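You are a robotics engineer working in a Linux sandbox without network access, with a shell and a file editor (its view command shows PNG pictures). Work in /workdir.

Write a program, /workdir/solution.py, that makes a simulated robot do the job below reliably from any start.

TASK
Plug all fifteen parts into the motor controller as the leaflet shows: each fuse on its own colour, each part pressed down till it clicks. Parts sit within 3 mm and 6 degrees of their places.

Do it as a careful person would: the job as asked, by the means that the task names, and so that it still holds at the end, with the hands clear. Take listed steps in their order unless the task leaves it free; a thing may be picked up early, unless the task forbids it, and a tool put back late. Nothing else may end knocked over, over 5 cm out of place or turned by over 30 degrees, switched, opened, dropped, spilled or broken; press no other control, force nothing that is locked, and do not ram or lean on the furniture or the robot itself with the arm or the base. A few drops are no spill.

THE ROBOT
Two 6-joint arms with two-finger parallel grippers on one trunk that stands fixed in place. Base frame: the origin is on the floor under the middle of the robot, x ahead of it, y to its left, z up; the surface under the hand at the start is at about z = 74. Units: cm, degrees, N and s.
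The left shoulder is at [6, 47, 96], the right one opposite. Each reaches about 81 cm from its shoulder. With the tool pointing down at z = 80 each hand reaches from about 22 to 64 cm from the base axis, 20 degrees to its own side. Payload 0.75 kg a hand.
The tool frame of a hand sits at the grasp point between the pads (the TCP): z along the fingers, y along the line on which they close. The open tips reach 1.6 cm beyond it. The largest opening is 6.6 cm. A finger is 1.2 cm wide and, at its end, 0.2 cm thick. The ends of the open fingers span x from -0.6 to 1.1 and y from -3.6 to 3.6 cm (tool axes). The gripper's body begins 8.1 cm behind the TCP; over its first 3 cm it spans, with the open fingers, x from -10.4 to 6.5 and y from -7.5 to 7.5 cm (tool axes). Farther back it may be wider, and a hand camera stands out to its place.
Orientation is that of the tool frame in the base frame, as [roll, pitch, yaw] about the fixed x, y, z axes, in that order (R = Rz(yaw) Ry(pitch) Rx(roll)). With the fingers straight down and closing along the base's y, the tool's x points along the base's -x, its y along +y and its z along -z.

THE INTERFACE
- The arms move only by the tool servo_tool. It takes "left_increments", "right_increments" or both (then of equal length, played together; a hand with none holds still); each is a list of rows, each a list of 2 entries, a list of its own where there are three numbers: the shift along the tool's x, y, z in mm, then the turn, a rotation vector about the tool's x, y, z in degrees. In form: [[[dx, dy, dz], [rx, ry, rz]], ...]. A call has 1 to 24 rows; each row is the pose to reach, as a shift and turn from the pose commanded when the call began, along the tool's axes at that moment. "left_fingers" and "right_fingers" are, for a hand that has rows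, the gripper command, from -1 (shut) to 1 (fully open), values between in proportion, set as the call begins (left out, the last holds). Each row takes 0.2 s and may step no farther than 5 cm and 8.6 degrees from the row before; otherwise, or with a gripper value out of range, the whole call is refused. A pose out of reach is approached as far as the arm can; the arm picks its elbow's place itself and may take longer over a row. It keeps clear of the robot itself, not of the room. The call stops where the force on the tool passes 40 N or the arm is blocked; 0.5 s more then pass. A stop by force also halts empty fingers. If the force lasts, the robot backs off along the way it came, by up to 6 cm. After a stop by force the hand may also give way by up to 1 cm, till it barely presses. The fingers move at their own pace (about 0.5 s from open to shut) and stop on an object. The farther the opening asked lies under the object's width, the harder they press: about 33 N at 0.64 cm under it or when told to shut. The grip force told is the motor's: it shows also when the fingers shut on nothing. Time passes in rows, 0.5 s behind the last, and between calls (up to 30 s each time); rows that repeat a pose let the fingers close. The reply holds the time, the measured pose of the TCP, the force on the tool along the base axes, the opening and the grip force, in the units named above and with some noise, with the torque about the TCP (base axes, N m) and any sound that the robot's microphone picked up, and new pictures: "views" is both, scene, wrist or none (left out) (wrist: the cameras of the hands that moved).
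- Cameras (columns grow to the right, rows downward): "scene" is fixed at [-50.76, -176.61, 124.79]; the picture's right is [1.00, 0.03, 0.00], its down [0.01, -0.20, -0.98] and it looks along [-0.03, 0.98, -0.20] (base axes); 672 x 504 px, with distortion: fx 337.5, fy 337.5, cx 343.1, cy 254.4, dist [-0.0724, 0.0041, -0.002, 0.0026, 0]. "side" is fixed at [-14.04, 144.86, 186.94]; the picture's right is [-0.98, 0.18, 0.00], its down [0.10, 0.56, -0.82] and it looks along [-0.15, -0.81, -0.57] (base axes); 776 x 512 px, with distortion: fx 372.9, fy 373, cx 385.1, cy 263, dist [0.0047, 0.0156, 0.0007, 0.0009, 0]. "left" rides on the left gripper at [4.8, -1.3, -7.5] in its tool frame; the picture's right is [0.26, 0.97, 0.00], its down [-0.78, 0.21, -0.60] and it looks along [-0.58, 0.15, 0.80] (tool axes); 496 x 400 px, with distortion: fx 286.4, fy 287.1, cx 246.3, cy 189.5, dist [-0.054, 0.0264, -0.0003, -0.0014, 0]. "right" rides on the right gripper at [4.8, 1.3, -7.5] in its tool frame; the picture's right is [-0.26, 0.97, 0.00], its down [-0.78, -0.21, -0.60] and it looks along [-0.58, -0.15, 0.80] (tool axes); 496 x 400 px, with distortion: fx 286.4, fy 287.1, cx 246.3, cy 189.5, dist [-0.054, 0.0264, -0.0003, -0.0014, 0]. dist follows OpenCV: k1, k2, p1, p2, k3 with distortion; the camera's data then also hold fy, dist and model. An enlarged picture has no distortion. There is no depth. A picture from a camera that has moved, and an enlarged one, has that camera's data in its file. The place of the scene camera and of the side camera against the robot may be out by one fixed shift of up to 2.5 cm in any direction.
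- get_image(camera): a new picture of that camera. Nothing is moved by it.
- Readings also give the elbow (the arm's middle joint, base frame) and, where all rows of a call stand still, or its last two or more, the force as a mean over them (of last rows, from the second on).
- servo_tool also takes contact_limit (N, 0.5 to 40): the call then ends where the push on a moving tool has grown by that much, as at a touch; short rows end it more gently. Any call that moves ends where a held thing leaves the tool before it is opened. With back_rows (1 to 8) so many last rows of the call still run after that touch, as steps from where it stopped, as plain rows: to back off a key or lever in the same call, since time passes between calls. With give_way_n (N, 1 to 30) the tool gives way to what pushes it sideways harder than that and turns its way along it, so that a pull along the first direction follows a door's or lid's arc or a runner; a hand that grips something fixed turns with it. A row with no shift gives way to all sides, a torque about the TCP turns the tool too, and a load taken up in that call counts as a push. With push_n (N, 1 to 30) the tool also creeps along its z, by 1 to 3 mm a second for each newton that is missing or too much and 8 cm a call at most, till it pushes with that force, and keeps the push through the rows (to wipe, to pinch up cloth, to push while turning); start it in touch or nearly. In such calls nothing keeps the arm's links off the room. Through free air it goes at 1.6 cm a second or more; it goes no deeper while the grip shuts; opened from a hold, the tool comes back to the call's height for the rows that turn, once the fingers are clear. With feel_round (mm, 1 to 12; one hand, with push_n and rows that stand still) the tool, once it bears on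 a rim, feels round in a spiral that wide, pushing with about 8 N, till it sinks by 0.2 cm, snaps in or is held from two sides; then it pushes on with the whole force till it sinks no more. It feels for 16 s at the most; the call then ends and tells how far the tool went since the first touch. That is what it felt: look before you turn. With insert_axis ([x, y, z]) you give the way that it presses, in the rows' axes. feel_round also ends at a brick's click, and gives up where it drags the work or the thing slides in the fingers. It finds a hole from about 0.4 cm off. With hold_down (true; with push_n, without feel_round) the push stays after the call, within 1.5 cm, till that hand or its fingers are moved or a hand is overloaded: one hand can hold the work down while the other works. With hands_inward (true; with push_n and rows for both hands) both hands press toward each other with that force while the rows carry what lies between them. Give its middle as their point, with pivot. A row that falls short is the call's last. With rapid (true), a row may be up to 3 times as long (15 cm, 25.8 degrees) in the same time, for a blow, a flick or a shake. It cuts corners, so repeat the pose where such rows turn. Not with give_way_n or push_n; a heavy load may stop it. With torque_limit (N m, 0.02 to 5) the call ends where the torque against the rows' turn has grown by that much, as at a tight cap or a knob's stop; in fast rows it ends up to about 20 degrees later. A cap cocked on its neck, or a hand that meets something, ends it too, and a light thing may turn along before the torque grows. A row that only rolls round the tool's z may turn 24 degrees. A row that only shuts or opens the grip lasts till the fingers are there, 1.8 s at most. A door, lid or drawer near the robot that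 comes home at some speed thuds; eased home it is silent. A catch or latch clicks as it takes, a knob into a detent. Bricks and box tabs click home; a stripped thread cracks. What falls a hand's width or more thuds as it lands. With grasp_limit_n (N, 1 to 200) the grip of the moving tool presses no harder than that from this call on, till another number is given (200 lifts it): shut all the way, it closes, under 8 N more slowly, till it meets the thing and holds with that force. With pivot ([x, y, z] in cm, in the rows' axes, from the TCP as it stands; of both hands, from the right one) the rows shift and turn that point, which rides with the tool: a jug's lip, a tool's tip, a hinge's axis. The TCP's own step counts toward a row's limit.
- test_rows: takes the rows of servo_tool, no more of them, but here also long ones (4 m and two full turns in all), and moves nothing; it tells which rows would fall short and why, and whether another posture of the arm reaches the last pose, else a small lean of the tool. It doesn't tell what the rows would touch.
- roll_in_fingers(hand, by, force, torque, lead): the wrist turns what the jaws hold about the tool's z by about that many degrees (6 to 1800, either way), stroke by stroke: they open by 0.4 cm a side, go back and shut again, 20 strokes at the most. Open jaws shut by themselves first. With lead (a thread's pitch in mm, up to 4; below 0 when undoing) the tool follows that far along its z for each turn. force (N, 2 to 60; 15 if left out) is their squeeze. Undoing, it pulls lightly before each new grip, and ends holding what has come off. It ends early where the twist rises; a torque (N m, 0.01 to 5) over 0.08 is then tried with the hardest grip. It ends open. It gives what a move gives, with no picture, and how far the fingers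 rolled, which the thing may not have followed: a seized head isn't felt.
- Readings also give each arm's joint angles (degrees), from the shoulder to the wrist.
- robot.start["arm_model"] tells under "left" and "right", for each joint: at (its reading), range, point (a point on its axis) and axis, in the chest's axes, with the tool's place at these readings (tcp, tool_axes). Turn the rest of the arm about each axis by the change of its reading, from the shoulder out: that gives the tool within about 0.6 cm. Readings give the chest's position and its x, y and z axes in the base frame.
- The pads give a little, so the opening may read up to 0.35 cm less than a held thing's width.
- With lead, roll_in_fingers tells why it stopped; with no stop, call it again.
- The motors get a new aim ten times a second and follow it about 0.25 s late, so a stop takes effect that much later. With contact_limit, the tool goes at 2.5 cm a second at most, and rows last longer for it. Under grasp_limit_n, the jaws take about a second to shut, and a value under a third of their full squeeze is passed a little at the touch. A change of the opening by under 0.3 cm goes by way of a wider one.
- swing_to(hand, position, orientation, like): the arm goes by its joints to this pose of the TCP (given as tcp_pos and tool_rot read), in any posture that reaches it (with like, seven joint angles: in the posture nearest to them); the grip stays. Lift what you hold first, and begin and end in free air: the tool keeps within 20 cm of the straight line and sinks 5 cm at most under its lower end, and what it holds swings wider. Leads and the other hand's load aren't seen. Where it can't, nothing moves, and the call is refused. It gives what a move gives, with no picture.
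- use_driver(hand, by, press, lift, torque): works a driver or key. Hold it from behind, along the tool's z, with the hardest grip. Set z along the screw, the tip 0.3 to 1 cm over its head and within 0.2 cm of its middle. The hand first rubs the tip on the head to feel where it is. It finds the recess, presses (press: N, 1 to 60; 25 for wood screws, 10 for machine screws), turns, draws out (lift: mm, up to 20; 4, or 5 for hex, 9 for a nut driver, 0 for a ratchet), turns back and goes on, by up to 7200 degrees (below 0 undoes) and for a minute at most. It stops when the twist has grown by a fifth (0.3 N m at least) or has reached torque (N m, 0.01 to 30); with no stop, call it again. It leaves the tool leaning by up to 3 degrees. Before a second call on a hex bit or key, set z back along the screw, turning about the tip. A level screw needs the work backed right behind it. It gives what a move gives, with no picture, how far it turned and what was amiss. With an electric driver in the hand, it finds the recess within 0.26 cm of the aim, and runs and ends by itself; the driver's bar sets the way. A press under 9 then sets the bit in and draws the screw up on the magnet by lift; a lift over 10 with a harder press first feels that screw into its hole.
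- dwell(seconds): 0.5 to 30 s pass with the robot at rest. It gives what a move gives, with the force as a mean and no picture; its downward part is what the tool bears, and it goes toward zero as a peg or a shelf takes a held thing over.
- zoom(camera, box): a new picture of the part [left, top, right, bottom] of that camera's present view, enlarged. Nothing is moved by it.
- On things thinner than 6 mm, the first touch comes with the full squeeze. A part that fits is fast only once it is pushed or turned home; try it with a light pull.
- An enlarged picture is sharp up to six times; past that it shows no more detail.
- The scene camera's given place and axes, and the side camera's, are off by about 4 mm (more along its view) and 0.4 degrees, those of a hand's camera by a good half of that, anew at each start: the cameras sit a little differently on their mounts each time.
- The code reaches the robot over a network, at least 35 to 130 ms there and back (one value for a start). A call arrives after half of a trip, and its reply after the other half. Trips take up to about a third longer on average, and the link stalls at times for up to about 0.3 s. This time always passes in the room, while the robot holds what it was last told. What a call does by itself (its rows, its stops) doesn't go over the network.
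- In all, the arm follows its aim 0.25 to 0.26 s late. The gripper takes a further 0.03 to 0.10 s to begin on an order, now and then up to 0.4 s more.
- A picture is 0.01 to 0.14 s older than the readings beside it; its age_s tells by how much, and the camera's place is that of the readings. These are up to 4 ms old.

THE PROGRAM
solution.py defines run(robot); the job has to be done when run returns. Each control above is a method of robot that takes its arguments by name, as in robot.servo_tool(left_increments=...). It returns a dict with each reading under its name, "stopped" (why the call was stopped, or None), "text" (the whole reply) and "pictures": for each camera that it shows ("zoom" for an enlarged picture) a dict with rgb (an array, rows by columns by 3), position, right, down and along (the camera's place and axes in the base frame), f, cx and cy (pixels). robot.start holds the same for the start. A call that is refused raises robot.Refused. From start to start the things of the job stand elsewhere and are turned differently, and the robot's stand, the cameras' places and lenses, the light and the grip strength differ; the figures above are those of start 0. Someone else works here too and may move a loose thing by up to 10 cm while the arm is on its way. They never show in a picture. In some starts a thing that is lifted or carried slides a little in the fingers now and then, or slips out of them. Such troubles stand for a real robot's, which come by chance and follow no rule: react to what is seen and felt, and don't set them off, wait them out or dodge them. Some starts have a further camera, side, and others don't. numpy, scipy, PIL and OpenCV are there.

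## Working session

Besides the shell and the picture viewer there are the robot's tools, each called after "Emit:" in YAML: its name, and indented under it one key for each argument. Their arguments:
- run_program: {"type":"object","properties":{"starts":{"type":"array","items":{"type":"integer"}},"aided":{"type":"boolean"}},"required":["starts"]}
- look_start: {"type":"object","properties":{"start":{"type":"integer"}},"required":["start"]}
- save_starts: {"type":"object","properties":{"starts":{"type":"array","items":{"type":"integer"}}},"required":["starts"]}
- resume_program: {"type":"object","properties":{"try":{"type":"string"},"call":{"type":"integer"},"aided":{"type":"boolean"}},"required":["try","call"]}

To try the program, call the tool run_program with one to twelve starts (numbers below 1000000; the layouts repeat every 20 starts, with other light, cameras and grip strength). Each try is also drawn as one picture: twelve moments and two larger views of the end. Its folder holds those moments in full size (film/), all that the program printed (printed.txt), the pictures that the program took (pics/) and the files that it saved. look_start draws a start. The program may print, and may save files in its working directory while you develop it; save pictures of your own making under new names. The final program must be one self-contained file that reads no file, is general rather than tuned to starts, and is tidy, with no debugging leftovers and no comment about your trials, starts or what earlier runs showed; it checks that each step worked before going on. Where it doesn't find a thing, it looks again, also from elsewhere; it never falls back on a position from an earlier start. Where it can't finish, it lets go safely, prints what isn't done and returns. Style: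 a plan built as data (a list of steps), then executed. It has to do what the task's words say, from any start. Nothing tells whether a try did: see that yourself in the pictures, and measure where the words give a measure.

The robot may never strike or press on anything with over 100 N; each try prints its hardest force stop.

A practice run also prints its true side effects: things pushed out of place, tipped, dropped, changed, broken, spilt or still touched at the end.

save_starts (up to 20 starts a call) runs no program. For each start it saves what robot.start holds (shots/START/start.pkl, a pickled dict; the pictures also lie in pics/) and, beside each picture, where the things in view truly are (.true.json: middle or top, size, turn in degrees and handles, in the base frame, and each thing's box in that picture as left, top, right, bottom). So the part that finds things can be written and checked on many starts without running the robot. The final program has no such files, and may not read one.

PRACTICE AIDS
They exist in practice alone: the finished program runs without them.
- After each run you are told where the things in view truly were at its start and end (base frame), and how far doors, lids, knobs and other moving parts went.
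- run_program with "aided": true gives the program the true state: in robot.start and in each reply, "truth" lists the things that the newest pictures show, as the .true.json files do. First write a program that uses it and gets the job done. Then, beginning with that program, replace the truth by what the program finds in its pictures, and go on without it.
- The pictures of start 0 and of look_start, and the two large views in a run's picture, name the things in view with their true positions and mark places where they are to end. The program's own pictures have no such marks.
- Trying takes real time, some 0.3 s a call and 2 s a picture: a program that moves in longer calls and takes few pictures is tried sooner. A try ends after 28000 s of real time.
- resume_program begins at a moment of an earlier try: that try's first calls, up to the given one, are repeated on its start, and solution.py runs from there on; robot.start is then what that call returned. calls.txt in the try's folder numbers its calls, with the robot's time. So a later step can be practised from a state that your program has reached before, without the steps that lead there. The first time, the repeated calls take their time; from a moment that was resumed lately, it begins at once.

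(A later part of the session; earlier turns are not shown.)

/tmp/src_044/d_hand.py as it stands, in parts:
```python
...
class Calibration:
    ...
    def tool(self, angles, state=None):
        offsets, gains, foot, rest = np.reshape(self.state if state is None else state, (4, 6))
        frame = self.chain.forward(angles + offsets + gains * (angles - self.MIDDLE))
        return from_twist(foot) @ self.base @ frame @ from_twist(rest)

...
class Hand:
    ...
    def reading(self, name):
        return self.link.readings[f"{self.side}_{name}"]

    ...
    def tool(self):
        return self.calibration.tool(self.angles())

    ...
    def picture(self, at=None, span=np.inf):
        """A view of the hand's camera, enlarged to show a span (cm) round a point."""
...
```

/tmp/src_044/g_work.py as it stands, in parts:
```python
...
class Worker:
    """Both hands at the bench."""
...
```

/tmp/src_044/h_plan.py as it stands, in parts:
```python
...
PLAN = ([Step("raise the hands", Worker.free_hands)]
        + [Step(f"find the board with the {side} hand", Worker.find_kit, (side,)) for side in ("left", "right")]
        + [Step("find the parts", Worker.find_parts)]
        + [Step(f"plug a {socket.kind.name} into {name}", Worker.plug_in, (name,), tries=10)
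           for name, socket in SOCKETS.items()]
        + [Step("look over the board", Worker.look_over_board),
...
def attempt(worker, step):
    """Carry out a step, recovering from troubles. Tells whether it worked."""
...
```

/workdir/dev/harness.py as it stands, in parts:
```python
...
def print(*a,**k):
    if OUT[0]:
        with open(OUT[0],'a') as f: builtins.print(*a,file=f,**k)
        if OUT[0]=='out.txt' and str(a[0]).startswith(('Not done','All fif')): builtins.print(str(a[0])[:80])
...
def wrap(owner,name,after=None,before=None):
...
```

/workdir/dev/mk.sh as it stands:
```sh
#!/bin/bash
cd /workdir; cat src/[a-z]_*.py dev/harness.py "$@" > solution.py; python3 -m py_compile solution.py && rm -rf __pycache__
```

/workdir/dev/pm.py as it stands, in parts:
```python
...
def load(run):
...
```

View /workdir/runs/044_start72/film.png

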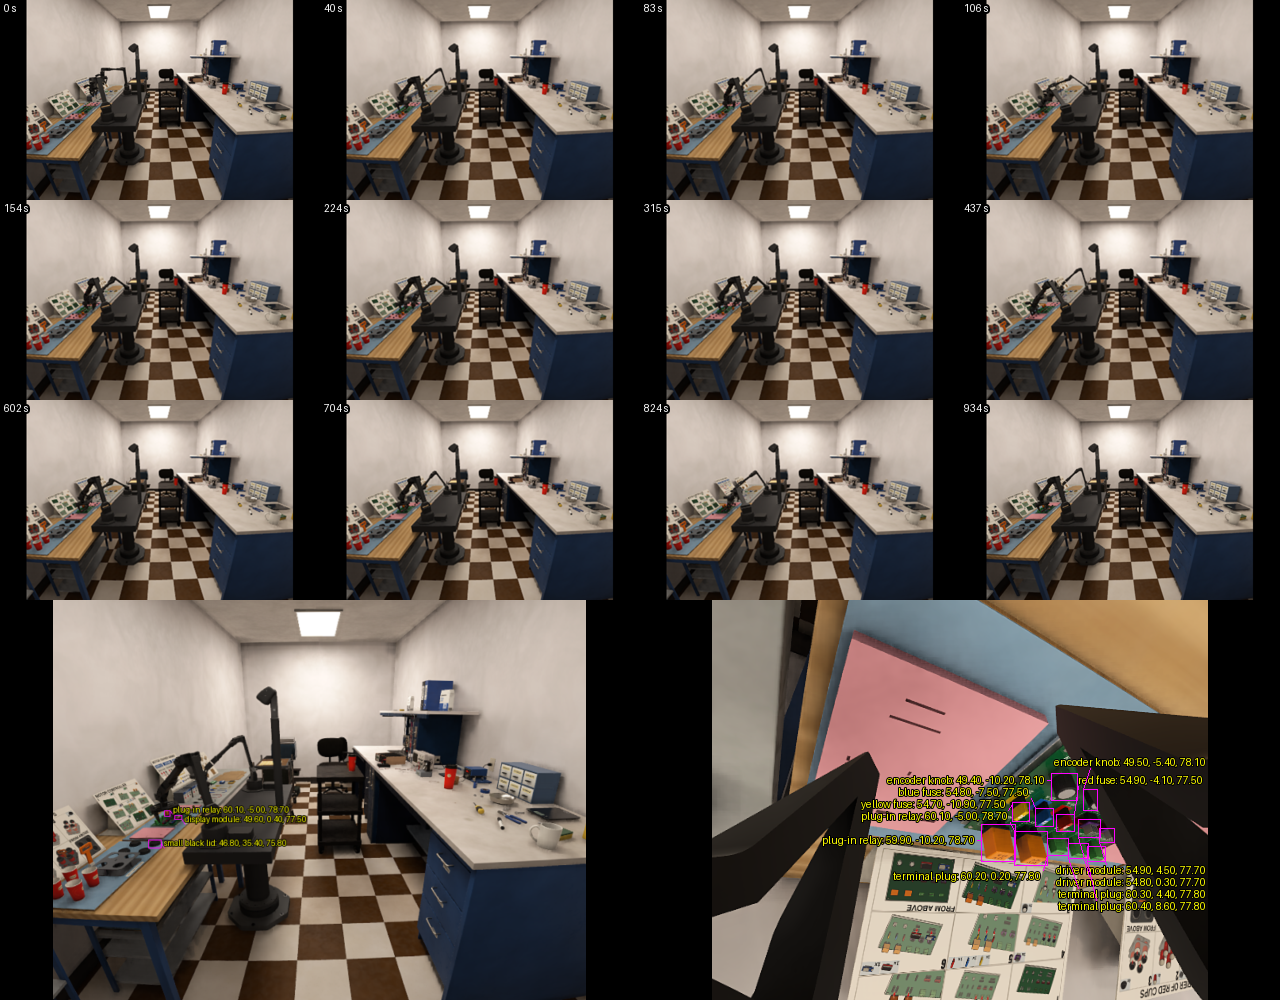

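Emit:
run_program:
  starts: [75,76,77,78,79,80,82,83,101,109,117,124]

```text
start 75: the program ran to its end; ended at 978 s after 817 calls; force stops 0; side effects: none; picture: runs/045_start75/film.png
truly, at the start (base frame, cm): processor module middle [49.0, -24.3, 76.1], turned -90.0 degrees; display module middle [63.0, 24.5, 76.2], turned -90.0 degrees; driver module middle [56.0, 26.9, 76.4], turned -90.0 degrees; driver module middle [56.0, 21.6, 76.4], turned -90.0 degrees; driver module middle [56.0, 16.3, 76.4], turned -90.0 degrees; terminal plug middle [63.0, -17.3, 76.5], turned -90.0 degrees; terminal plug middle [63.0, -22.6, 76.5], turned -90.0 degrees; terminal plug middle [63.0, -27.9, 76.5], turned -90.0 degrees; plug-in relay middle [49.0, 25.0, 77.3], turned -90.0 degrees; plug-in relay middle [49.0, 17.5, 77.3], turned -90.0 degrees; red fuse middle [56.0, -22.6, 76.2], turned -90.0 degrees; blue fuse middle [56.0, -27.9, 76.2], turned -90.0 degrees; yellow fuse middle [56.0, -17.3, 76.2], turned -90.0 degrees; encoder knob middle [63.0, 17.0, 76.8], turned -90.0 degrees; encoder knob middle [49.0, -17.3, 76.8], turned -90.0 degrees; controller main board middle [55.0, -0.5, 76.7], turned -90.0 degrees
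truly, at the end (base frame, cm): processor module middle [49.7, 7.9, 77.4], turned -92.0 degrees; display module middle [49.5, 0.5, 77.5], turned -92.0 degrees; driver module middle [54.9, 8.7, 77.7], turned -92.0 degrees; driver module middle [54.8, 4.5, 77.7], turned -92.0 degrees; driver module middle [54.7, 0.3, 77.7], turned -92.0 degrees; terminal plug middle [60.0, 0.1, 77.8], turned -92.0 degrees; terminal plug middle [60.2, 4.3, 77.8], turned -92.0 degrees; terminal plug middle [60.3, 8.5, 77.8], turned -92.0 degrees; plug-in relay middle [59.9, -5.1, 78.6], turned -91.0 degrees; plug-in relay middle [59.7, -10.3, 78.6], turned -92.0 degrees; red fuse middle [54.7, -4.1, 77.6], turned -92.0 degrees; blue fuse middle [54.5, -7.5, 77.6], turned -92.0 degrees; yellow fuse middle [54.4, -10.9, 77.6], turned -92.0 degrees; encoder knob middle [49.3, -5.4, 78.1], turned -89.0 degrees; encoder knob middle [49.1, -10.2, 78.1], turned -94.0 degrees; small black lid middle [46.8, 35.4, 75.8], turned -90.0 degrees
All fifteen parts have clicked home.

start 76: the program ran to its end; ended at 1022 s after 805 calls; force stops 0; side effects: none; picture: runs/045_start76/film.png
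truly, at the start (base frame, cm): processor module middle [49.0, -24.3, 76.1], turned -90.0 degrees; display module middle [63.0, 24.5, 76.2], turned -90.0 degrees; driver module middle [56.0, 26.9, 76.4], turned -90.0 degrees; driver module middle [56.0, 21.6, 76.4], turned -90.0 degrees; driver module middle [56.0, 16.3, 76.4], turned -90.0 degrees; plug-in relay middle [49.0, 25.0, 77.3], turned -90.0 degrees; plug-in relay middle [49.0, 17.5, 77.3], turned -90.0 degrees; encoder knob middle [63.0, 17.0, 76.8], turned -90.0 degrees; red patch lead middle [44.8, -58.8, 74.3]; red patch plug middle [54.9, -63.3, 74.6], turned -90.0 degrees; cup carrier middle [52.5, 59.5, 76.9], turned -90.0 degrees; cup practice board middle [56.0, 61.0, 75.5], turned -90.0 degrees; red patch plug middle [54.9, -54.3, 74.6], turned -90.0 degrees; black patch lead middle [44.8, -44.3, 74.3]; carrier handle middle [66.5, 59.5, 81.1], turned -90.0 degrees; small black lid middle [47.5, 44.7, 75.8], turned -90.0 degrees
truly, at the end (base frame, cm): processor module middle [49.8, 7.7, 77.5], turned -91.0 degrees; display module middle [49.6, 0.3, 77.5], turned -91.0 degrees; driver module middle [55.0, 8.6, 77.7], turned -91.0 degrees; driver module middle [54.9, 4.4, 77.7], turned -91.0 degrees; driver module middle [54.8, 0.2, 77.7], turned -91.0 degrees; terminal plug middle [60.2, 0.0, 77.8], turned -91.0 degrees; terminal plug middle [60.3, 4.3, 77.8], turned -91.0 degrees; terminal plug middle [60.4, 8.5, 77.8], turned -91.0 degrees; plug-in relay middle [60.1, -5.1, 78.6], turned -92.0 degrees; plug-in relay middle [60.0, -10.4, 78.6], turned -91.0 degrees; red fuse middle [54.9, -4.2, 77.5], turned -91.0 degrees; blue fuse middle [54.8, -7.6, 77.5], turned -91.0 degrees;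 yellow fuse middle [54.8, -11.0, 77.6], turned -91.0 degrees; encoder knob middle [49.5, -5.5, 78.1], turned -91.0 degrees; encoder knob middle [49.4, -10.3, 78.1], turned -90.0 degrees; small black lid middle [46.8, 35.4, 75.8], turned -90.0 degrees
All fifteen parts have clicked home.

start 77: the program ran to its end; ended at 1052 s after 836 calls; force stops 0; side effects: none; picture: runs/045_start77/film.png
truly, at the start (base frame, cm): processor module middle [49.0, -24.3, 76.1], turned -90.0 degrees; display module middle [63.0, 24.5, 76.2], turned -90.0 degrees; terminal plug middle [63.0, -17.3, 76.5], turned -90.0 degrees; terminal plug middle [63.0, -22.6, 76.5], turned -90.0 degrees; terminal plug middle [63.0, -27.9, 76.5], turned -90.0 degrees; plug-in relay middle [49.0, 25.0, 77.3], turned -90.0 degrees; plug-in relay middle [49.0, 17.5, 77.3], turned -90.0 degrees; red fuse middle [56.0, -22.6, 76.2], turned -90.0 degrees; blue fuse middle [56.0, -27.9, 76.2], turned -90.0 degrees; yellow fuse middle [56.0, -17.3, 76.2], turned -90.0 degrees; encoder knob middle [49.0, -17.3, 76.8], turned -90.0 degrees; cup carrier middle [52.5, 59.5, 76.9], turned -90.0 degrees; cup practice board middle [56.0, 61.0, 75.5], turned -90.0 degrees; black patch lead middle [44.8, -44.3, 74.3]; small black lid middle [47.5, 44.7, 75.8], turned -90.0 degrees; carrier handle middle [66.5, 59.5, 81.1], turned -90.0 degrees
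truly, at the end (base frame, cm): processor module middle [49.5, 7.9, 77.4], turned -90.0 degrees; display module middle [49.4, 0.4, 77.6], turned -90.0 degrees; driver module middle [54.7, 8.8, 77.7], turned -90.0 degrees; driver module middle [54.6, 4.6, 77.7], turned -91.0 degrees; driver module middle [54.6, 0.4, 77.7], turned -90.0 degrees; terminal plug middle [60.0, 0.3, 77.8], turned -91.0 degrees; terminal plug middle [60.0, 4.5, 77.8], turned -91.0 degrees; terminal plug middle [60.1, 8.7, 77.8], turned -91.0 degrees; plug-in relay middle [59.9, -4.9, 78.6], turned -91.0 degrees; plug-in relay middle [59.9, -10.1, 78.6], turned -91.0 degrees; red fuse middle [54.7, -4.1, 77.5], turned -91.0 degrees; blue fuse middle [54.7, -7.5, 77.5], turned -91.0 degrees; yellow fuse middle [54.6, -10.9, 77.5], turned -91.0 degrees; encoder knob middle [49.3, -5.4, 78.1], turned -91.0 degrees; encoder knob middle [49.3, -10.2, 78.1], turned -98.0 degrees; small black lid middle [46.8, 35.4, 75.8], turned -90.0 degrees
All fifteen parts have clicked home.

start 78: the program ran to its end; ended at 1023 s after 804 calls; force stops 0; side effects: none; picture: runs/045_start78/film.png
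truly, at the start (base frame, cm): processor module middle [49.0, -24.3, 76.1], turned -90.0 degrees; display module middle [63.0, 24.5, 76.2], turned -90.0 degrees; driver module middle [56.0, 26.9, 76.4], turned -90.0 degrees; driver module middle [56.0, 21.6, 76.4], turned -90.0 degrees; driver module middle [56.0, 16.3, 76.4], turned -90.0 degrees; terminal plug middle [63.0, -17.3, 76.5], turned -90.0 degrees; terminal plug middle [63.0, -22.6, 76.5], turned -90.0 degrees; terminal plug middle [63.0, -27.9, 76.5], turned -90.0 degrees; plug-in relay middle [49.0, 25.0, 77.3], turned -90.0 degrees; plug-in relay middle [49.0, 17.5, 77.3], turned -90.0 degrees; red fuse middle [56.0, -22.6, 76.2], turned -90.0 degrees; blue fuse middle [56.0, -27.9, 76.2], turned -90.0 degrees; yellow fuse middle [56.0, -17.3, 76.2], turned -90.0 degrees; encoder knob middle [63.0, 17.0, 76.8], turned -90.0 degrees; encoder knob middle [49.0, -17.3, 76.8], turned -90.0 degrees; controller main board middle [55.0, -0.5, 76.7], turned -90.0 degrees
truly, at the end (base frame, cm): processor module middle [49.7, 8.0, 77.5], turned -90.0 degrees; display module middle [49.6, 0.6, 77.5], turned -91.0 degrees; driver module middle [54.9, 8.9, 77.7], turned -91.0 degrees; driver module middle [54.8, 4.7, 77.7], turned -91.0 degrees; driver module middle [54.8, 0.5, 77.7], turned -91.0 degrees; terminal plug middle [60.2, 0.4, 77.8], turned -91.0 degrees; terminal plug middle [60.2, 4.6, 77.8], turned -91.0 degrees; terminal plug middle [60.3, 8.8, 77.8], turned -91.0 degrees; plug-in relay middle [60.1, -4.8, 78.6], turned -91.0 degrees; plug-in relay middle [60.0, -10.0, 78.6], turned -90.0 degrees; red fuse middle [54.9, -3.9, 77.6], turned -91.0 degrees; blue fuse middle [54.8, -7.3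, 77.5], turned -91.0 degrees; yellow fuse middle [54.8, -10.7, 77.6], turned -91.0 degrees; encoder knob middle [49.5, -5.2, 78.1], turned -90.0 degrees; encoder knob middle [49.4, -10.0, 78.1], turned -92.0 degrees; small black lid middle [46.8, 35.4, 75.8], turned -90.0 degrees
All fifteen parts have clicked home.

start 79: the program ran to its end; ended at 1030 s after 842 calls; force stops 0; side effects: none; picture: runs/045_start79/film.png
truly, at the start (base frame, cm): processor module middle [49.0, -24.3, 76.1], turned -90.0 degrees; display module middle [63.0, 24.5, 76.2], turned -90.0 degrees; terminal plug middle [63.0, -17.3, 76.5], turned -90.0 degrees; terminal plug middle [63.0, -22.6, 76.5], turned -90.0 degrees; terminal plug middle [63.0, -27.9, 76.5], turned -90.0 degrees; plug-in relay middle [49.0, 25.0, 77.3], turned -90.0 degrees; plug-in relay middle [49.0, 17.5, 77.3], turned -90.0 degrees; red fuse middle [56.0, -22.6, 76.2], turned -90.0 degrees; blue fuse middle [56.0, -27.9, 76.2], turned -90.0 degrees; yellow fuse middle [56.0, -17.3, 76.2], turned -90.0 degrees; encoder knob middle [49.0, -17.3, 76.8], turned -90.0 degrees; cup carrier middle [52.5, 59.5, 76.9], turned -90.0 degrees; cup practice board middle [56.0, 61.0, 75.5], turned -90.0 degrees; small black lid middle [47.5, 44.7, 75.8], turned -90.0 degrees; carrier handle middle [66.5, 59.5, 81.1], turned -90.0 degrees; controller main board middle [55.0, -0.5, 76.7], turned -90.0 degrees
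truly, at the end (base frame, cm): processor module middle [49.5, 8.1, 77.4], turned -91.0 degrees; display module middle [49.4, 0.6, 77.6], turned -91.0 degrees; driver module middle [54.7, 8.9, 77.7], turned -91.0 degrees; driver module middle [54.6, 4.8, 77.7], turned -91.0 degrees; driver module middle [54.6, 0.6, 77.7], turned -91.0 degrees; terminal plug middle [60.0, 0.5, 77.8], turned -91.0 degrees; terminal plug middle [60.0, 4.7, 77.8], turned -91.0 degrees; terminal plug middle [60.1, 8.9, 77.8], turned -91.0 degrees; plug-in relay middle [59.9, -4.7, 78.6], turned -90.0 degrees; plug-in relay middle [59.8, -9.9, 78.6], turned -91.0 degrees; red fuse middle [54.7, -3.9, 77.6], turned -91.0 degrees; blue fuse middle [54.6, -7.3, 77.5], turned -91.0 degrees; yellow fuse middle [54.6, -10.7, 77.5], turned -91.0 degrees; encoder knob middle [49.3, -5.2, 78.1], turned -90.0 degrees; encoder knob middle [49.2, -10.0, 78.1], turned -90.0 degrees; small black lid middle [46.8, 35.4, 75.8], turned -90.0 degrees
All fifteen parts have clicked home.

start 80: the program ran to its end; ended at 974 s after 813 calls; force stops 0; side effects: none; picture: runs/045_start80/film.png
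truly, at the start (base frame, cm): processor module middle [49.0, -24.3, 76.1], turned -90.0 degrees; display module middle [63.0, 24.5, 76.2], turned -90.0 degrees; driver module middle [56.0, 26.9, 76.4], turned -90.0 degrees; driver module middle [56.0, 21.6, 76.4], turned -90.0 degrees; driver module middle [56.0, 16.3, 76.4], turned -90.0 degrees; terminal plug middle [63.0, -17.3, 76.5], turned -90.0 degrees; terminal plug middle [63.0, -22.6, 76.5], turned -90.0 degrees; terminal plug middle [63.0, -27.9, 76.5], turned -90.0 degrees; plug-in relay middle [49.0, 25.0, 77.3], turned -90.0 degrees; plug-in relay middle [49.0, 17.5, 77.3], turned -90.0 degrees; red fuse middle [56.0, -22.6, 76.2], turned -90.0 degrees; blue fuse middle [56.0, -27.9, 76.2], turned -90.0 degrees; yellow fuse middle [56.0, -17.3, 76.2], turned -90.0 degrees; encoder knob middle [63.0, 17.0, 76.8], turned -90.0 degrees; encoder knob middle [49.0, -17.3, 76.8], turned -90.0 degrees; black patch lead middle [44.8, -44.3, 74.3]
truly, at the end (base frame, cm): processor module middle [49.5, 7.9, 77.5], turned -90.0 degrees; display module middle [49.6, 0.4, 77.6], turned -89.0 degrees; driver module middle [54.8, 8.9, 77.7], turned -90.0 degrees; driver module middle [54.8, 4.7, 77.7], turned -90.0 degrees; driver module middle [54.8, 0.5, 77.7], turned -90.0 degrees; terminal plug middle [60.2, 0.5, 77.8], turned -90.0 degrees; terminal plug middle [60.2, 4.7, 77.8], turned -90.0 degrees; terminal plug middle [60.1, 8.9, 77.8], turned -90.0 degrees; plug-in relay middle [60.2, -4.7, 78.6], turned -89.0 degrees; plug-in relay middle [60.2, -9.9, 78.6], turned -90.0 degrees; red fuse middle [55.0, -4.0, 77.6], turned -90.0 degrees; blue fuse middle [55.0, -7.4, 77.5], turned -90.0 degrees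; yellow fuse middle [55.0, -10.8, 77.5], turned -90.0 degrees; encoder knob middle [49.6, -5.4, 78.1], turned -89.0 degrees; encoder knob middle [49.6, -10.2, 78.1], turned -116.0 degrees; small black lid middle [46.8, 35.4, 75.8], turned -90.0 degrees
All fifteen parts have clicked home.

start 82: the program ran to its end; ended at 988 s after 788 calls; force stops 0; side effects: none; picture: runs/045_start82/film.png
truly, at the start (base frame, cm): processor module middle [49.0, -24.3, 76.1], turned -90.0 degrees; display module middle [63.0, 24.5, 76.2], turned -90.0 degrees; driver module middle [56.0, 26.9, 76.4], turned -90.0 degrees; driver module middle [56.0, 21.6, 76.4], turned -90.0 degrees; plug-in relay middle [49.0, 25.0, 77.3], turned -90.0 degrees; plug-in relay middle [49.0, 17.5, 77.3], turned -90.0 degrees; cup carrier middle [52.5, 59.5, 76.9], turned -90.0 degrees; red patch lead middle [44.8, -58.8, 74.3]; cup practice board middle [56.0, 61.0, 75.5], turned -90.0 degrees; red patch plug middle [54.9, -63.3, 74.6], turned -90.0 degrees; carrier handle middle [66.5, 59.5, 81.1], turned -90.0 degrees; small black lid middle [47.5, 44.7, 75.8], turned -90.0 degrees
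truly, at the end (base frame, cm): processor module middle [49.6, 7.9, 77.5], turned -90.0 degrees; display module middle [49.5, 0.4, 77.6], turned -90.0 degrees; driver module middle [54.8, 8.8, 77.7], turned -90.0 degrees; driver module middle [54.8, 4.6, 77.7], turned -90.0 degrees; driver module middle [54.8, 0.4, 77.7], turned -90.0 degrees; terminal plug middle [60.1, 0.4, 77.8], turned -90.0 degrees; terminal plug middle [60.2, 4.6, 77.8], turned -90.0 degrees; terminal plug middle [60.2, 8.8, 77.8], turned -89.0 degrees; plug-in relay middle [60.1, -4.8, 78.7], turned -90.0 degrees; plug-in relay middle [60.1, -10.0, 78.6], turned -90.0 degrees; red fuse middle [54.9, -4.0, 77.6], turned -90.0 degrees; blue fuse middle [54.9, -7.4, 77.6], turned -90.0 degrees; yellow fuse middle [54.8, -10.8, 77.6], turned -90.0 degrees; encoder knob middle [49.5, -5.4, 78.1], turned -90.0 degrees; encoder knob middle [49.5, -10.2, 78.1], turned -90.0 degrees; small black lid middle [46.8, 35.4, 75.8], turned -90.0 degrees
All fifteen parts have clicked home.

start 83: the program ran to its end; ended at 979 s after 783 calls; force stops 0; side effects: none; picture: runs/045_start83/film.png
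truly, at the start (base frame, cm): processor module middle [49.0, -24.3, 76.1], turned -90.0 degrees; display module middle [63.0, 24.5, 76.2], turned -90.0 degrees; driver module middle [56.0, 26.9, 76.4], turned -90.0 degrees; driver module middle [56.0, 21.6, 76.4], turned -90.0 degrees; driver module middle [56.0, 16.3, 76.4], turned -90.0 degrees; terminal plug middle [63.0, -17.3, 76.5], turned -90.0 degrees; terminal plug middle [63.0, -22.6, 76.5], turned -90.0 degrees; terminal plug middle [63.0, -27.9, 76.5], turned -90.0 degrees; plug-in relay middle [49.0, 25.0, 77.3], turned -90.0 degrees; plug-in relay middle [49.0, 17.5, 77.3], turned -90.0 degrees; red fuse middle [56.0, -22.6, 76.2], turned -90.0 degrees; blue fuse middle [56.0, -27.9, 76.2], turned -90.0 degrees; yellow fuse middle [56.0, -17.3, 76.2], turned -90.0 degrees; encoder knob middle [63.0, 17.0, 76.8], turned -90.0 degrees; encoder knob middle [49.0, -17.3, 76.8], turned -90.0 degrees; controller main board middle [55.0, -0.5, 76.7], turned -90.0 degrees
truly, at the end (base frame, cm): processor module middle [49.7, 7.9, 77.5], turned -91.0 degrees; display module middle [49.5, 0.4, 77.6], turned -91.0 degrees; driver module middle [54.9, 8.7, 77.7], turned -91.0 degrees; driver module middle [54.8, 4.5, 77.7], turned -92.0 degrees; driver module middle [54.7, 0.3, 77.7], turned -92.0 degrees; terminal plug middle [60.1, 0.2, 77.8], turned -91.0 degrees; terminal plug middle [60.2, 4.4, 77.8], turned -91.0 degrees; terminal plug middle [60.3, 8.6, 77.8], turned -92.0 degrees; plug-in relay middle [60.0, -5.0, 78.6], turned -91.0 degrees; plug-in relay middle [59.8, -10.2, 78.6], turned -92.0 degrees; red fuse middle [54.8, -4.1, 77.5], turned -91.0 degrees; blue fuse middle [54.7, -7.5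, 77.5], turned -91.0 degrees; yellow fuse middle [54.6, -10.9, 77.6], turned -91.0 degrees; encoder knob middle [49.4, -5.4, 78.1], turned -91.0 degrees; encoder knob middle [49.2, -10.2, 78.1], turned -91.0 degrees; small black lid middle [46.8, 35.4, 75.8], turned -90.0 degrees
All fifteen parts have clicked home.

start 101: the program ran to its end; ended at 1026 s after 791 calls; force stops 0; side effects: none; picture: runs/045_start101/film.png
truly, at the start (base frame, cm): processor module middle [49.0, -24.2, 76.1], turned -90.0 degrees; display module middle [63.0, 24.5, 76.2], turned -90.0 degrees; plug-in relay middle [49.0, 25.0, 77.3], turned -90.0 degrees; plug-in relay middle [49.0, 17.5, 77.3], turned -90.0 degrees; cup carrier middle [52.5, 59.5, 76.9], turned -90.0 degrees; red patch lead middle [44.9, -58.8, 74.3]; cup practice board middle [56.0, 61.0, 75.5], turned -90.0 degrees; small black lid middle [47.5, 44.7, 75.8], turned -90.0 degrees; red patch plug middle [54.9, -63.3, 74.6], turned -90.0 degrees; carrier handle middle [66.5, 59.5, 81.1], turned -90.0 degrees; red patch plug middle [54.9, -54.3, 74.6], turned -90.0 degrees; black patch lead middle [44.9, -44.3, 74.3]; small black lid middle [59.0, 45.0, 75.8], turned -90.0 degrees; black patch plug middle [54.9, -48.8, 74.6], turned -90.0 degrees; small black lid middle [46.8, 35.4, 75.8], turned -90.0 degrees
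truly, at the end (base frame, cm): processor module middle [49.7, 7.8, 77.4], turned -91.0 degrees; display module middle [49.5, 0.4, 77.5], turned -91.0 degrees; driver module middle [54.9, 8.7, 77.7], turned -91.0 degrees; driver module middle [54.8, 4.5, 77.7], turned -91.0 degrees; driver module middle [54.7, 0.3, 77.7], turned -91.0 degrees; terminal plug middle [60.1, 0.2, 77.8], turned -91.0 degrees; terminal plug middle [60.2, 4.4, 77.8], turned -91.0 degrees; terminal plug middle [60.3, 8.6, 77.8], turned -90.0 degrees; plug-in relay middle [60.0, -5.0, 78.6], turned -90.0 degrees; plug-in relay middle [59.9, -10.2, 78.6], turned -91.0 degrees; red fuse middle [54.8, -4.1, 77.6], turned -91.0 degrees; blue fuse middle [54.7, -7.5, 77.5], turned -91.0 degrees; yellow fuse middle [54.7, -10.9, 77.6], turned -91.0 degrees; encoder knob middle [49.4, -5.4, 78.1], turned -91.0 degrees; encoder knob middle [49.3, -10.2, 78.1], turned -92.0 degrees; small black lid middle [46.8, 35.4, 75.8], turned -90.0 degrees
All fifteen parts have clicked home.

start 109: the program ran to its end; ended at 965 s after 802 calls; force stops 0; side effects: none; picture: runs/045_start109/film.png
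truly, at the start (base frame, cm): processor module middle [49.0, -24.3, 76.1], turned -90.0 degrees; display module middle [63.0, 24.5, 76.2], turned -90.0 degrees; driver module middle [56.0, 26.9, 76.4], turned -90.0 degrees; driver module middle [56.0, 21.6, 76.4], turned -90.0 degrees; driver module middle [56.0, 16.3, 76.4], turned -90.0 degrees; terminal plug middle [63.0, -17.3, 76.5], turned -90.0 degrees; terminal plug middle [63.0, -22.6, 76.5], turned -90.0 degrees; terminal plug middle [63.0, -27.9, 76.5], turned -90.0 degrees; plug-in relay middle [49.0, 25.0, 77.3], turned -90.0 degrees; plug-in relay middle [49.0, 17.5, 77.3], turned -90.0 degrees; red fuse middle [56.0, -22.6, 76.2], turned -90.0 degrees; blue fuse middle [56.0, -27.9, 76.2], turned -90.0 degrees; yellow fuse middle [56.0, -17.3, 76.2], turned -90.0 degrees; encoder knob middle [63.0, 17.0, 76.8], turned -90.0 degrees; encoder knob middle [49.0, -17.3, 76.8], turned -90.0 degrees; cup carrier middle [52.5, 59.5, 76.9], turned -90.0 degrees
truly, at the end (base frame, cm): processor module middle [49.6, 7.7, 77.5], turned -91.0 degrees; display module middle [49.4, 0.3, 77.6], turned -91.0 degrees; driver module middle [54.8, 8.6, 77.7], turned -91.0 degrees; driver module middle [54.7, 4.4, 77.7], turned -91.0 degrees; driver module middle [54.6, 0.2, 77.7], turned -91.0 degrees; terminal plug middle [60.0, 0.1, 77.8], turned -91.0 degrees; terminal plug middle [60.1, 4.3, 77.8], turned -91.0 degrees; terminal plug middle [60.2, 8.5, 77.8], turned -91.0 degrees; plug-in relay middle [59.9, -5.1, 78.6], turned -91.0 degrees; plug-in relay middle [59.8, -10.3, 78.6], turned -91.0 degrees; red fuse middle [54.7, -4.2, 77.5], turned -91.0 degrees; blue fuse middle [54.6, -7.6, 77.5], turned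 -91.0 degrees; yellow fuse middle [54.5, -11.0, 77.6], turned -91.0 degrees; encoder knob middle [49.3, -5.5, 78.1], turned -90.0 degrees; encoder knob middle [49.2, -10.3, 78.1], turned -91.0 degrees; small black lid middle [46.8, 35.4, 75.8], turned -90.0 degrees
All fifteen parts have clicked home.

start 117: the program ran to its end; ended at 1039 s after 807 calls; force stops 0; side effects: none; picture: runs/045_start117/film.png
truly, at the start (base frame, cm): processor module middle [49.0, -24.3, 76.1], turned -90.0 degrees; display module middle [63.0, 24.5, 76.2], turned -90.0 degrees; driver module middle [56.0, 26.9, 76.4], turned -90.0 degrees; driver module middle [56.0, 21.6, 76.4], turned -90.0 degrees; driver module middle [56.0, 16.3, 76.4], turned -90.0 degrees; terminal plug middle [63.0, -17.3, 76.5], turned -90.0 degrees; terminal plug middle [63.0, -22.6, 76.5], turned -90.0 degrees; terminal plug middle [63.0, -27.9, 76.5], turned -90.0 degrees; plug-in relay middle [49.0, 25.0, 77.3], turned -90.0 degrees; plug-in relay middle [49.0, 17.5, 77.3], turned -90.0 degrees; red fuse middle [56.0, -22.6, 76.2], turned -90.0 degrees; blue fuse middle [56.0, -27.9, 76.2], turned -90.0 degrees; yellow fuse middle [56.0, -17.3, 76.2], turned -90.0 degrees; encoder knob middle [63.0, 17.0, 76.8], turned -90.0 degrees; encoder knob middle [49.0, -17.3, 76.8], turned -90.0 degrees; controller main board middle [55.0, -0.5, 76.7], turned -90.0 degrees
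truly, at the end (base frame, cm): processor module middle [49.6, 7.7, 77.4], turned -92.0 degrees; display module middle [49.5, 0.3, 77.5], turned -91.0 degrees; driver module middle [54.9, 8.6, 77.7], turned -91.0 degrees; driver module middle [54.8, 4.4, 77.7], turned -91.0 degrees; driver module middle [54.7, 0.2, 77.7], turned -91.0 degrees; terminal plug middle [60.1, 0.0, 77.8], turned -91.0 degrees; terminal plug middle [60.2, 4.3, 77.8], turned -91.0 degrees; terminal plug middle [60.2, 8.5, 77.8], turned -91.0 degrees; plug-in relay middle [60.0, -5.1, 78.6], turned -91.0 degrees; plug-in relay middle [59.9, -10.3, 78.6], turned -91.0 degrees; red fuse middle [54.8, -4.2, 77.5], turned -91.0 degrees; blue fuse middle [54.7, -7.6, 77.5], turned -91.0 degrees; yellow fuse middle [54.6, -11.0, 77.6], turned -91.0 degrees; encoder knob middle [49.4, -5.5, 78.1], turned -90.0 degrees; encoder knob middle [49.3, -10.3, 78.1], turned -92.0 degrees; small black lid middle [46.8, 35.4, 75.8], turned -90.0 degrees
All fifteen parts have clicked home.

start 124: the program ran to its end; ended at 1014 s after 829 calls; force stops 0; side effects: none; picture: runs/045_start124/film.png
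truly, at the start (base frame, cm): processor module middle [49.0, -24.2, 76.1], turned -90.0 degrees; display module middle [63.0, 24.5, 76.2], turned -90.0 degrees; driver module middle [56.0, 26.9, 76.4], turned -90.0 degrees; driver module middle [56.0, 21.6, 76.4], turned -90.0 degrees; driver module middle [56.0, 16.3, 76.4], turned -90.0 degrees; terminal plug middle [63.0, -17.3, 76.5], turned -90.0 degrees; terminal plug middle [63.0, -22.6, 76.5], turned -90.0 degrees; plug-in relay middle [49.0, 25.0, 77.3], turned -90.0 degrees; plug-in relay middle [49.0, 17.5, 77.3], turned -90.0 degrees; red fuse middle [56.0, -22.6, 76.2], turned -90.0 degrees; blue fuse middle [56.0, -27.9, 76.2], turned -90.0 degrees; yellow fuse middle [56.0, -17.3, 76.2], turned -90.0 degrees; encoder knob middle [63.0, 17.0, 76.8], turned -90.0 degrees; encoder knob middle [49.0, -17.3, 76.8], turned -90.0 degrees; small black lid middle [46.8, 35.4, 75.8], turned -90.0 degrees; red patch lead middle [44.9, -58.8, 74.3]
truly, at the end (base frame, cm): processor module middle [49.4, 8.2, 77.5], turned -90.0 degrees; display module middle [49.3, 0.7, 77.6], turned -90.0 degrees; driver module middle [54.6, 9.1, 77.7], turned -90.0 degrees; driver module middle [54.6, 4.9, 77.7], turned -91.0 degrees; driver module middle [54.6, 0.7, 77.7], turned -90.0 degrees; terminal plug middle [60.0, 0.7, 77.8], turned -90.0 degrees; terminal plug middle [60.0, 4.9, 77.8], turned -90.0 degrees; terminal plug middle [60.0, 9.1, 77.8], turned -90.0 degrees; plug-in relay middle [59.9, -4.6, 78.6], turned -90.0 degrees; plug-in relay middle [59.9, -9.8, 78.6], turned 90.0 degrees; red fuse middle [54.7, -3.7, 77.6], turned -90.0 degrees; blue fuse middle [54.7, -7.1, 77.6], turned -90.0 degrees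; yellow fuse middle [54.7, -10.5, 77.6], turned -90.0 degrees; encoder knob middle [49.3, -5.1, 78.1], turned -89.0 degrees; encoder knob middle [49.3, -9.9, 78.1], turned -92.0 degrees; small black lid middle [46.8, 35.4, 75.8], turned -90.0 degrees
While trying to plug a relay into RELAY 2: the relay is not where it was
All fifteen parts have clicked home.
```

```bash
cd /workdir && cp solution.py /tmp/solution_045.py; tail -62 runs/045_start80/calls.txt | cut -c1-200; ls runs/045_start80/pics | tail -5; ls runs/045_start80/pics | wc -l; grep -h "== TORQUE\|== SPEED" runs/04[134]_start*/out.txt | awk '{print $3,$6,$7,$8,$(NF-2),$(NF-1)}' | sort | uniq -c
```

```text
752 897.7 s servo_tool
753 897.7 s zoom
754 897.8 s zoom
755 900.9 s servo_tool
756 902.8 s servo_tool
757 902.9 s zoom
758 902.9 s zoom
759 904.8 s servo_tool
760 906.0 s servo_tool
761 907.5 s servo_tool
762 909.1 s servo_tool
763 909.1 s zoom
764 909.3 s zoom
765 913.7 s servo_tool
766 918.1 s servo_tool
767 918.1 s zoom
768 919.7 s servo_tool
769 919.7 s zoom
770 921.0 s servo_tool
771 922.4 s servo_tool
772 923.5 s servo_tool
773 924.7 s servo_tool
774 925.9 s servo_tool
775 928.3 s servo_tool
776 931.0 s servo_tool
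777 931.1 s zoom
778 931.3 s zoom
779 931.3 s zoom
780 932.9 s servo_tool
781 932.9 s zoom
782 933.0 s zoom
783 934.7 s servo_tool
784 935.7 s servo_tool
785 935.7 s zoom
786 935.8 s zoom
787 937.5 s servo_tool
788 937.6 s zoom
789 937.6 s zoom
790 941.5 s servo_tool
791 941.6 s zoom
792 941.6 s zoom
793 945.9 s servo_tool
794 947.5 s servo_tool
795 947.5 s zoom
796 947.6 s zoom
797 951.3 s servo_tool
798 952.5 s servo_tool
799 953.5 s servo_tool
800 954.9 s servo_tool
801 954.9 s zoom
802 955.1 s zoom
803 958.1 s servo_tool
804 961.5 s servo_tool
805 961.5 s zoom
806 964.6 s servo_tool
807 964.7 s zoom
808 967.8 s servo_tool
809 969.8 s servo_tool
810 969.9 s zoom
811 972.0 s servo_tool
812 972.0 s zoom
813 974.2 s servo_tool
861_zoom.png
864_zoom.json
864_zoom.png
866_zoom.json
866_zoom.png
720
      1 SPEED l 0 0 0. 0.]
     20 SPEED l 315 35 0. 0.]
     10 SPEED l 315 40 0. 0.]
      1 SPEED r 45 25 0. 0.]
     30 TORQUE r 0 25 0. 0.]
      1 TORQUE r 90 25 0. 0.]
```

```bash
cd /workdir && grep -H -A14 "is not where it was" runs/0[234]*_start*/out.txt | grep -E "not where|find" | head -5; for f in $(grep -l "is not where it was" runs/0[34]*_start*/out.txt); do echo $f; grep -v " reg \| sight " $f | grep -A30 "is not where it was" | grep -E "not where|find" | tr -s ' ' | head -4; done | cut -c1-150 | head -60
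```

```text
runs/020_start3/out.txt:    raise Trouble(f"the {kind.name} is not where it was")
runs/020_start3/out.txt:<run_path>.Trouble: the terminal plug is not where it was
runs/021_start12/out.txt:    raise Trouble(f"the {kind.name} is not where it was")
runs/021_start12/out.txt:<run_path>.Trouble: the relay is not where it was
runs/024_start14/out.txt:While trying to plug a relay into RELAY 1: the relay is not where it was
runs/037_start32/out.txt
While trying to plug a relay into RELAY 2: the relay is not where it was
343 find relay {'anyhow': True} 0.60 [-11.15 -6.38 -1.46 0.95 1.53 -0.27]
349 find relay {'anyhow': True} 0.44 [-11.1 -6.41 -1.42 1.06 0.39 -0.18]
runs/038_start43/out.txt
While trying to plug a relay into RELAY 1: the relay is not where it was
280 find relay {'anyhow': True} 0.66 [-11.74 5.68 -0.38 71.63 66.46 -71.87]
286 find relay {'anyhow': True} 0.59 [-11.71 5.63 -0.42 72.32 66.68 -71.6 ]
While trying to plug a yellow fuse into 20 A: the yellow fuse is not where it was
runs/039_start45/out.txt
While trying to plug a relay into RELAY 1: the relay is not where it was
244 find relay {'anyhow': True} 0.71 [-12.04 2.67 -1.46 1.13 -0.21 175.61]
251 find relay {'anyhow': True} 0.54 [-12.03 2.66 -1.38 -0.14 -0.09 -4. ]
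runs/039_start52/out.txt
While trying to plug a relay into RELAY 2: the relay is not where it was
329 find relay {'anyhow': True} 0.71 [-12.19 -4.62 -0.04 -89.17 -2.49 0.73]
335 find relay {'anyhow': True} 0.60 [-12.18 -4.57 -0.04 -89.81 -1.57 1.12]
runs/039_start53/out.txt
While trying to plug a processor into PROCESSOR: the processor is not where it was
644 find processor {'anyhow': True} 0.54 [-11.69 -2.74 -1.46 -1.1 -1.08 -0.67]
651 find processor {'anyhow': True} 0.38 [-11.62 -2.52 -1.64 0.25 -1.09 -0.33]
runs/041_start49/out.txt
While trying to plug a knob into TORQUE: the knob is not where it was
864 find knob {'anyhow': True} 0.84 [ -5.4 -24.48 -0.55 -0.26 -1.29 45. ]
870 find knob {'anyhow': True} 0.74 [ -5.48 -24.44 -0.4 0.45 -1.18 0. ]
```

```bash
cd /workdir && cat > dev/lastpics.py <<'E'
import sys,glob,cv2,numpy as np
d=sys.argv[1]; a,b=int(sys.argv[2]),int(sys.argv[3])
calls=[int(l.split()[0]) for l in open(d+'/calls.txt') if l.split()[-1]=='zoom']
fs=sorted(glob.glob(d+'/pics/*_zoom.png'),key=lambda f:int(f.split('/')[-1].split('_')[0]))
print(len(calls),len(fs)); ims=[]
for c,f in zip(calls,fs):
    if a<=c<=b:
        im=np.ascontiguousarray((255*(cv2.imread(f)/255)**.7).astype(np.uint8)[::-1,::-1]); im=cv2.resize(im,(400,322)); cv2.putText(im,str(c),(4,16),0,.55,(0,255,255),1); ims.append(im)
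while len(ims)%5: ims.append(ims[0]*0)
cv2.imwrite('/tmp/m.png',np.vstack([np.hstack(ims[i:i+5]) for i in range(0,len(ims),5)]))
E
python3 dev/lastpics.py runs/045_start80 767 802
```

```text
356 356
```

View /tmp/m.png

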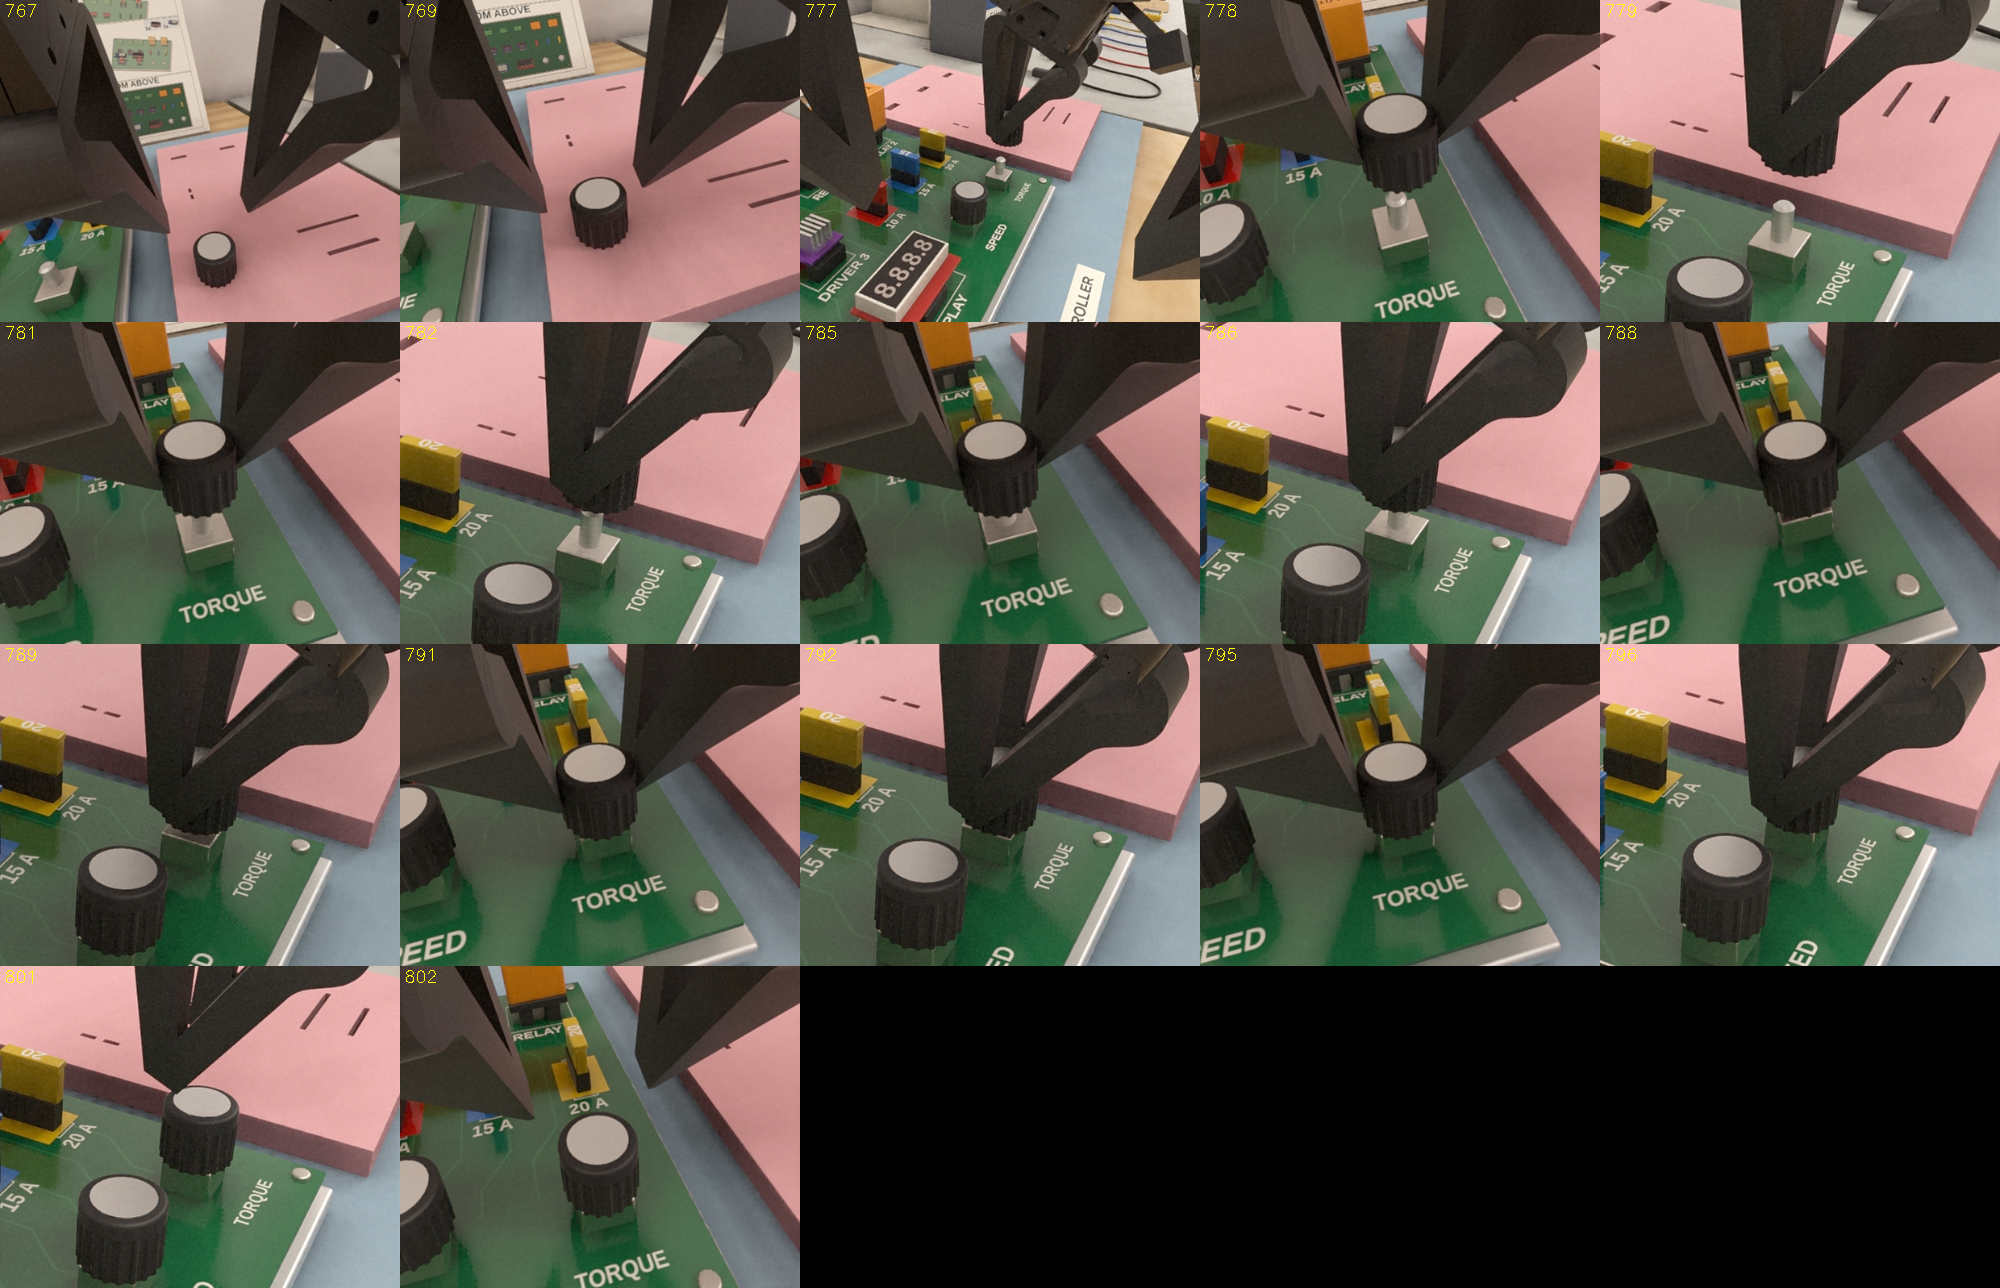

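```bash
cd /workdir && cat > dev/e15.py <<'E'
def experiment(robot):
    w=Worker(robot)
    for s in PLAN[:4]+[s for s in PLAN if s.arguments and s.arguments[0] in ('SPEED','TORQUE')]: attempt(w,s)
def _peek(r,b,h,*a,**k):
    if h.reading('opening')<5: h.picture(h.tool()[:3,3],10)
def _sq(r,b,h): h.picture(h.tool()[:3,3],10)
wrap(Hand,'squeeze',_sq,lambda h: h.picture(h.tool()[:3,3],10))
E
cat > dev/spin.py <<'E'
import sys,glob,pickle,numpy as np
for d in sorted(glob.glob('/workdir/runs/%s_start*'%sys.argv[1])):
    L,_=pickle.load(open(d+'/log.pkl','rb')); last=None; out=[]
    for i,(n,k,r) in enumerate(L):
        t=[x for x in (r.get('truth') or []) if 'knob' in str(x)]
        if len(sys.argv)>2 and t: print(i,t); break
E
python3 dev/spin.py 042 x | cut -c1-700 | head -2
```

```text
0 [{'name': 'encoder knob', 'centre': [63.0, 17.0, 76.8], 'size': [2.0, 2.0, 1.6], 'yaw': -90.0, 'tilt': 0, 'foot_top_z': [76.0, 77.6]}, {'name': 'encoder knob', 'centre': [49.0, -17.3, 76.8], 'size': [2.0, 2.0, 1.6], 'yaw': -90.0, 'tilt': 0, 'foot_top_z': [76.0, 77.6]}]
0 [{'name': 'encoder knob', 'centre': [63.0, 17.0, 76.8], 'size': [2.0, 2.0, 1.6], 'yaw': -90.0, 'tilt': 0, 'foot_top_z': [76.0, 77.6]}, {'name': 'encoder knob', 'centre': [49.0, -17.3, 76.8], 'size': [2.0, 2.0, 1.6], 'yaw': -90.0, 'tilt': 0, 'foot_top_z': [76.0, 77.6]}]
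```

```bash
cd /workdir && cat > dev/spin.py <<'E'
import sys,glob,pickle,re,numpy as np
for d in sorted(glob.glob('/workdir/runs/%s_start*'%sys.argv[1])):
    L,_=pickle.load(open(d+'/log.pkl','rb')); txt=open(d+'/out.txt').read()
    marks=[(int(m.group(1)),m.group(2)) for m in re.finditer(r'^(\d+) == (SPEED|TORQUE)',txt,re.M)]+[(len(L),'')]
    for (a,name),(b,_) in zip(marks,marks[1:]):
        at=np.array([63,17,76.8] if name=='SPEED' else [49,-17.3,76.8]); out=[]
        for i in range(a+1,b+1):
            if i>=len(L): break
            n,k,r=L[i]
            if k.get('grasp_limit_n')==200 and out[-1]!='G': out.append('G')
            if k.get('grasp_limit_n')==1: out.append('R')
            if 'snap' in str(r.get('heard')): out.append('C')
            t=[x for x in (r.get('truth') or []) if 'knob' in x['name']]
            t=[x for x in t if (x['centre'][1]>-7.5)==(name=='SPEED')]
            if t:
                v='%g'%(t[0]['yaw']+90)
                if not out or out[-1]!=v: out.append(v)
        print(d.split('start')[1],name[0],' '.join(out))
E
python3 dev/spin.py 042; dev/mk.sh dev/e15.py
```

```text
49 S 0 G 0 C 0 R 0
49 T 0 -1 G -1 -2 -1 -2 C -2 R -2
61 S 0 G 0 C 0 R 0
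61 T 0 G 0 -1 C -1 R -1
```

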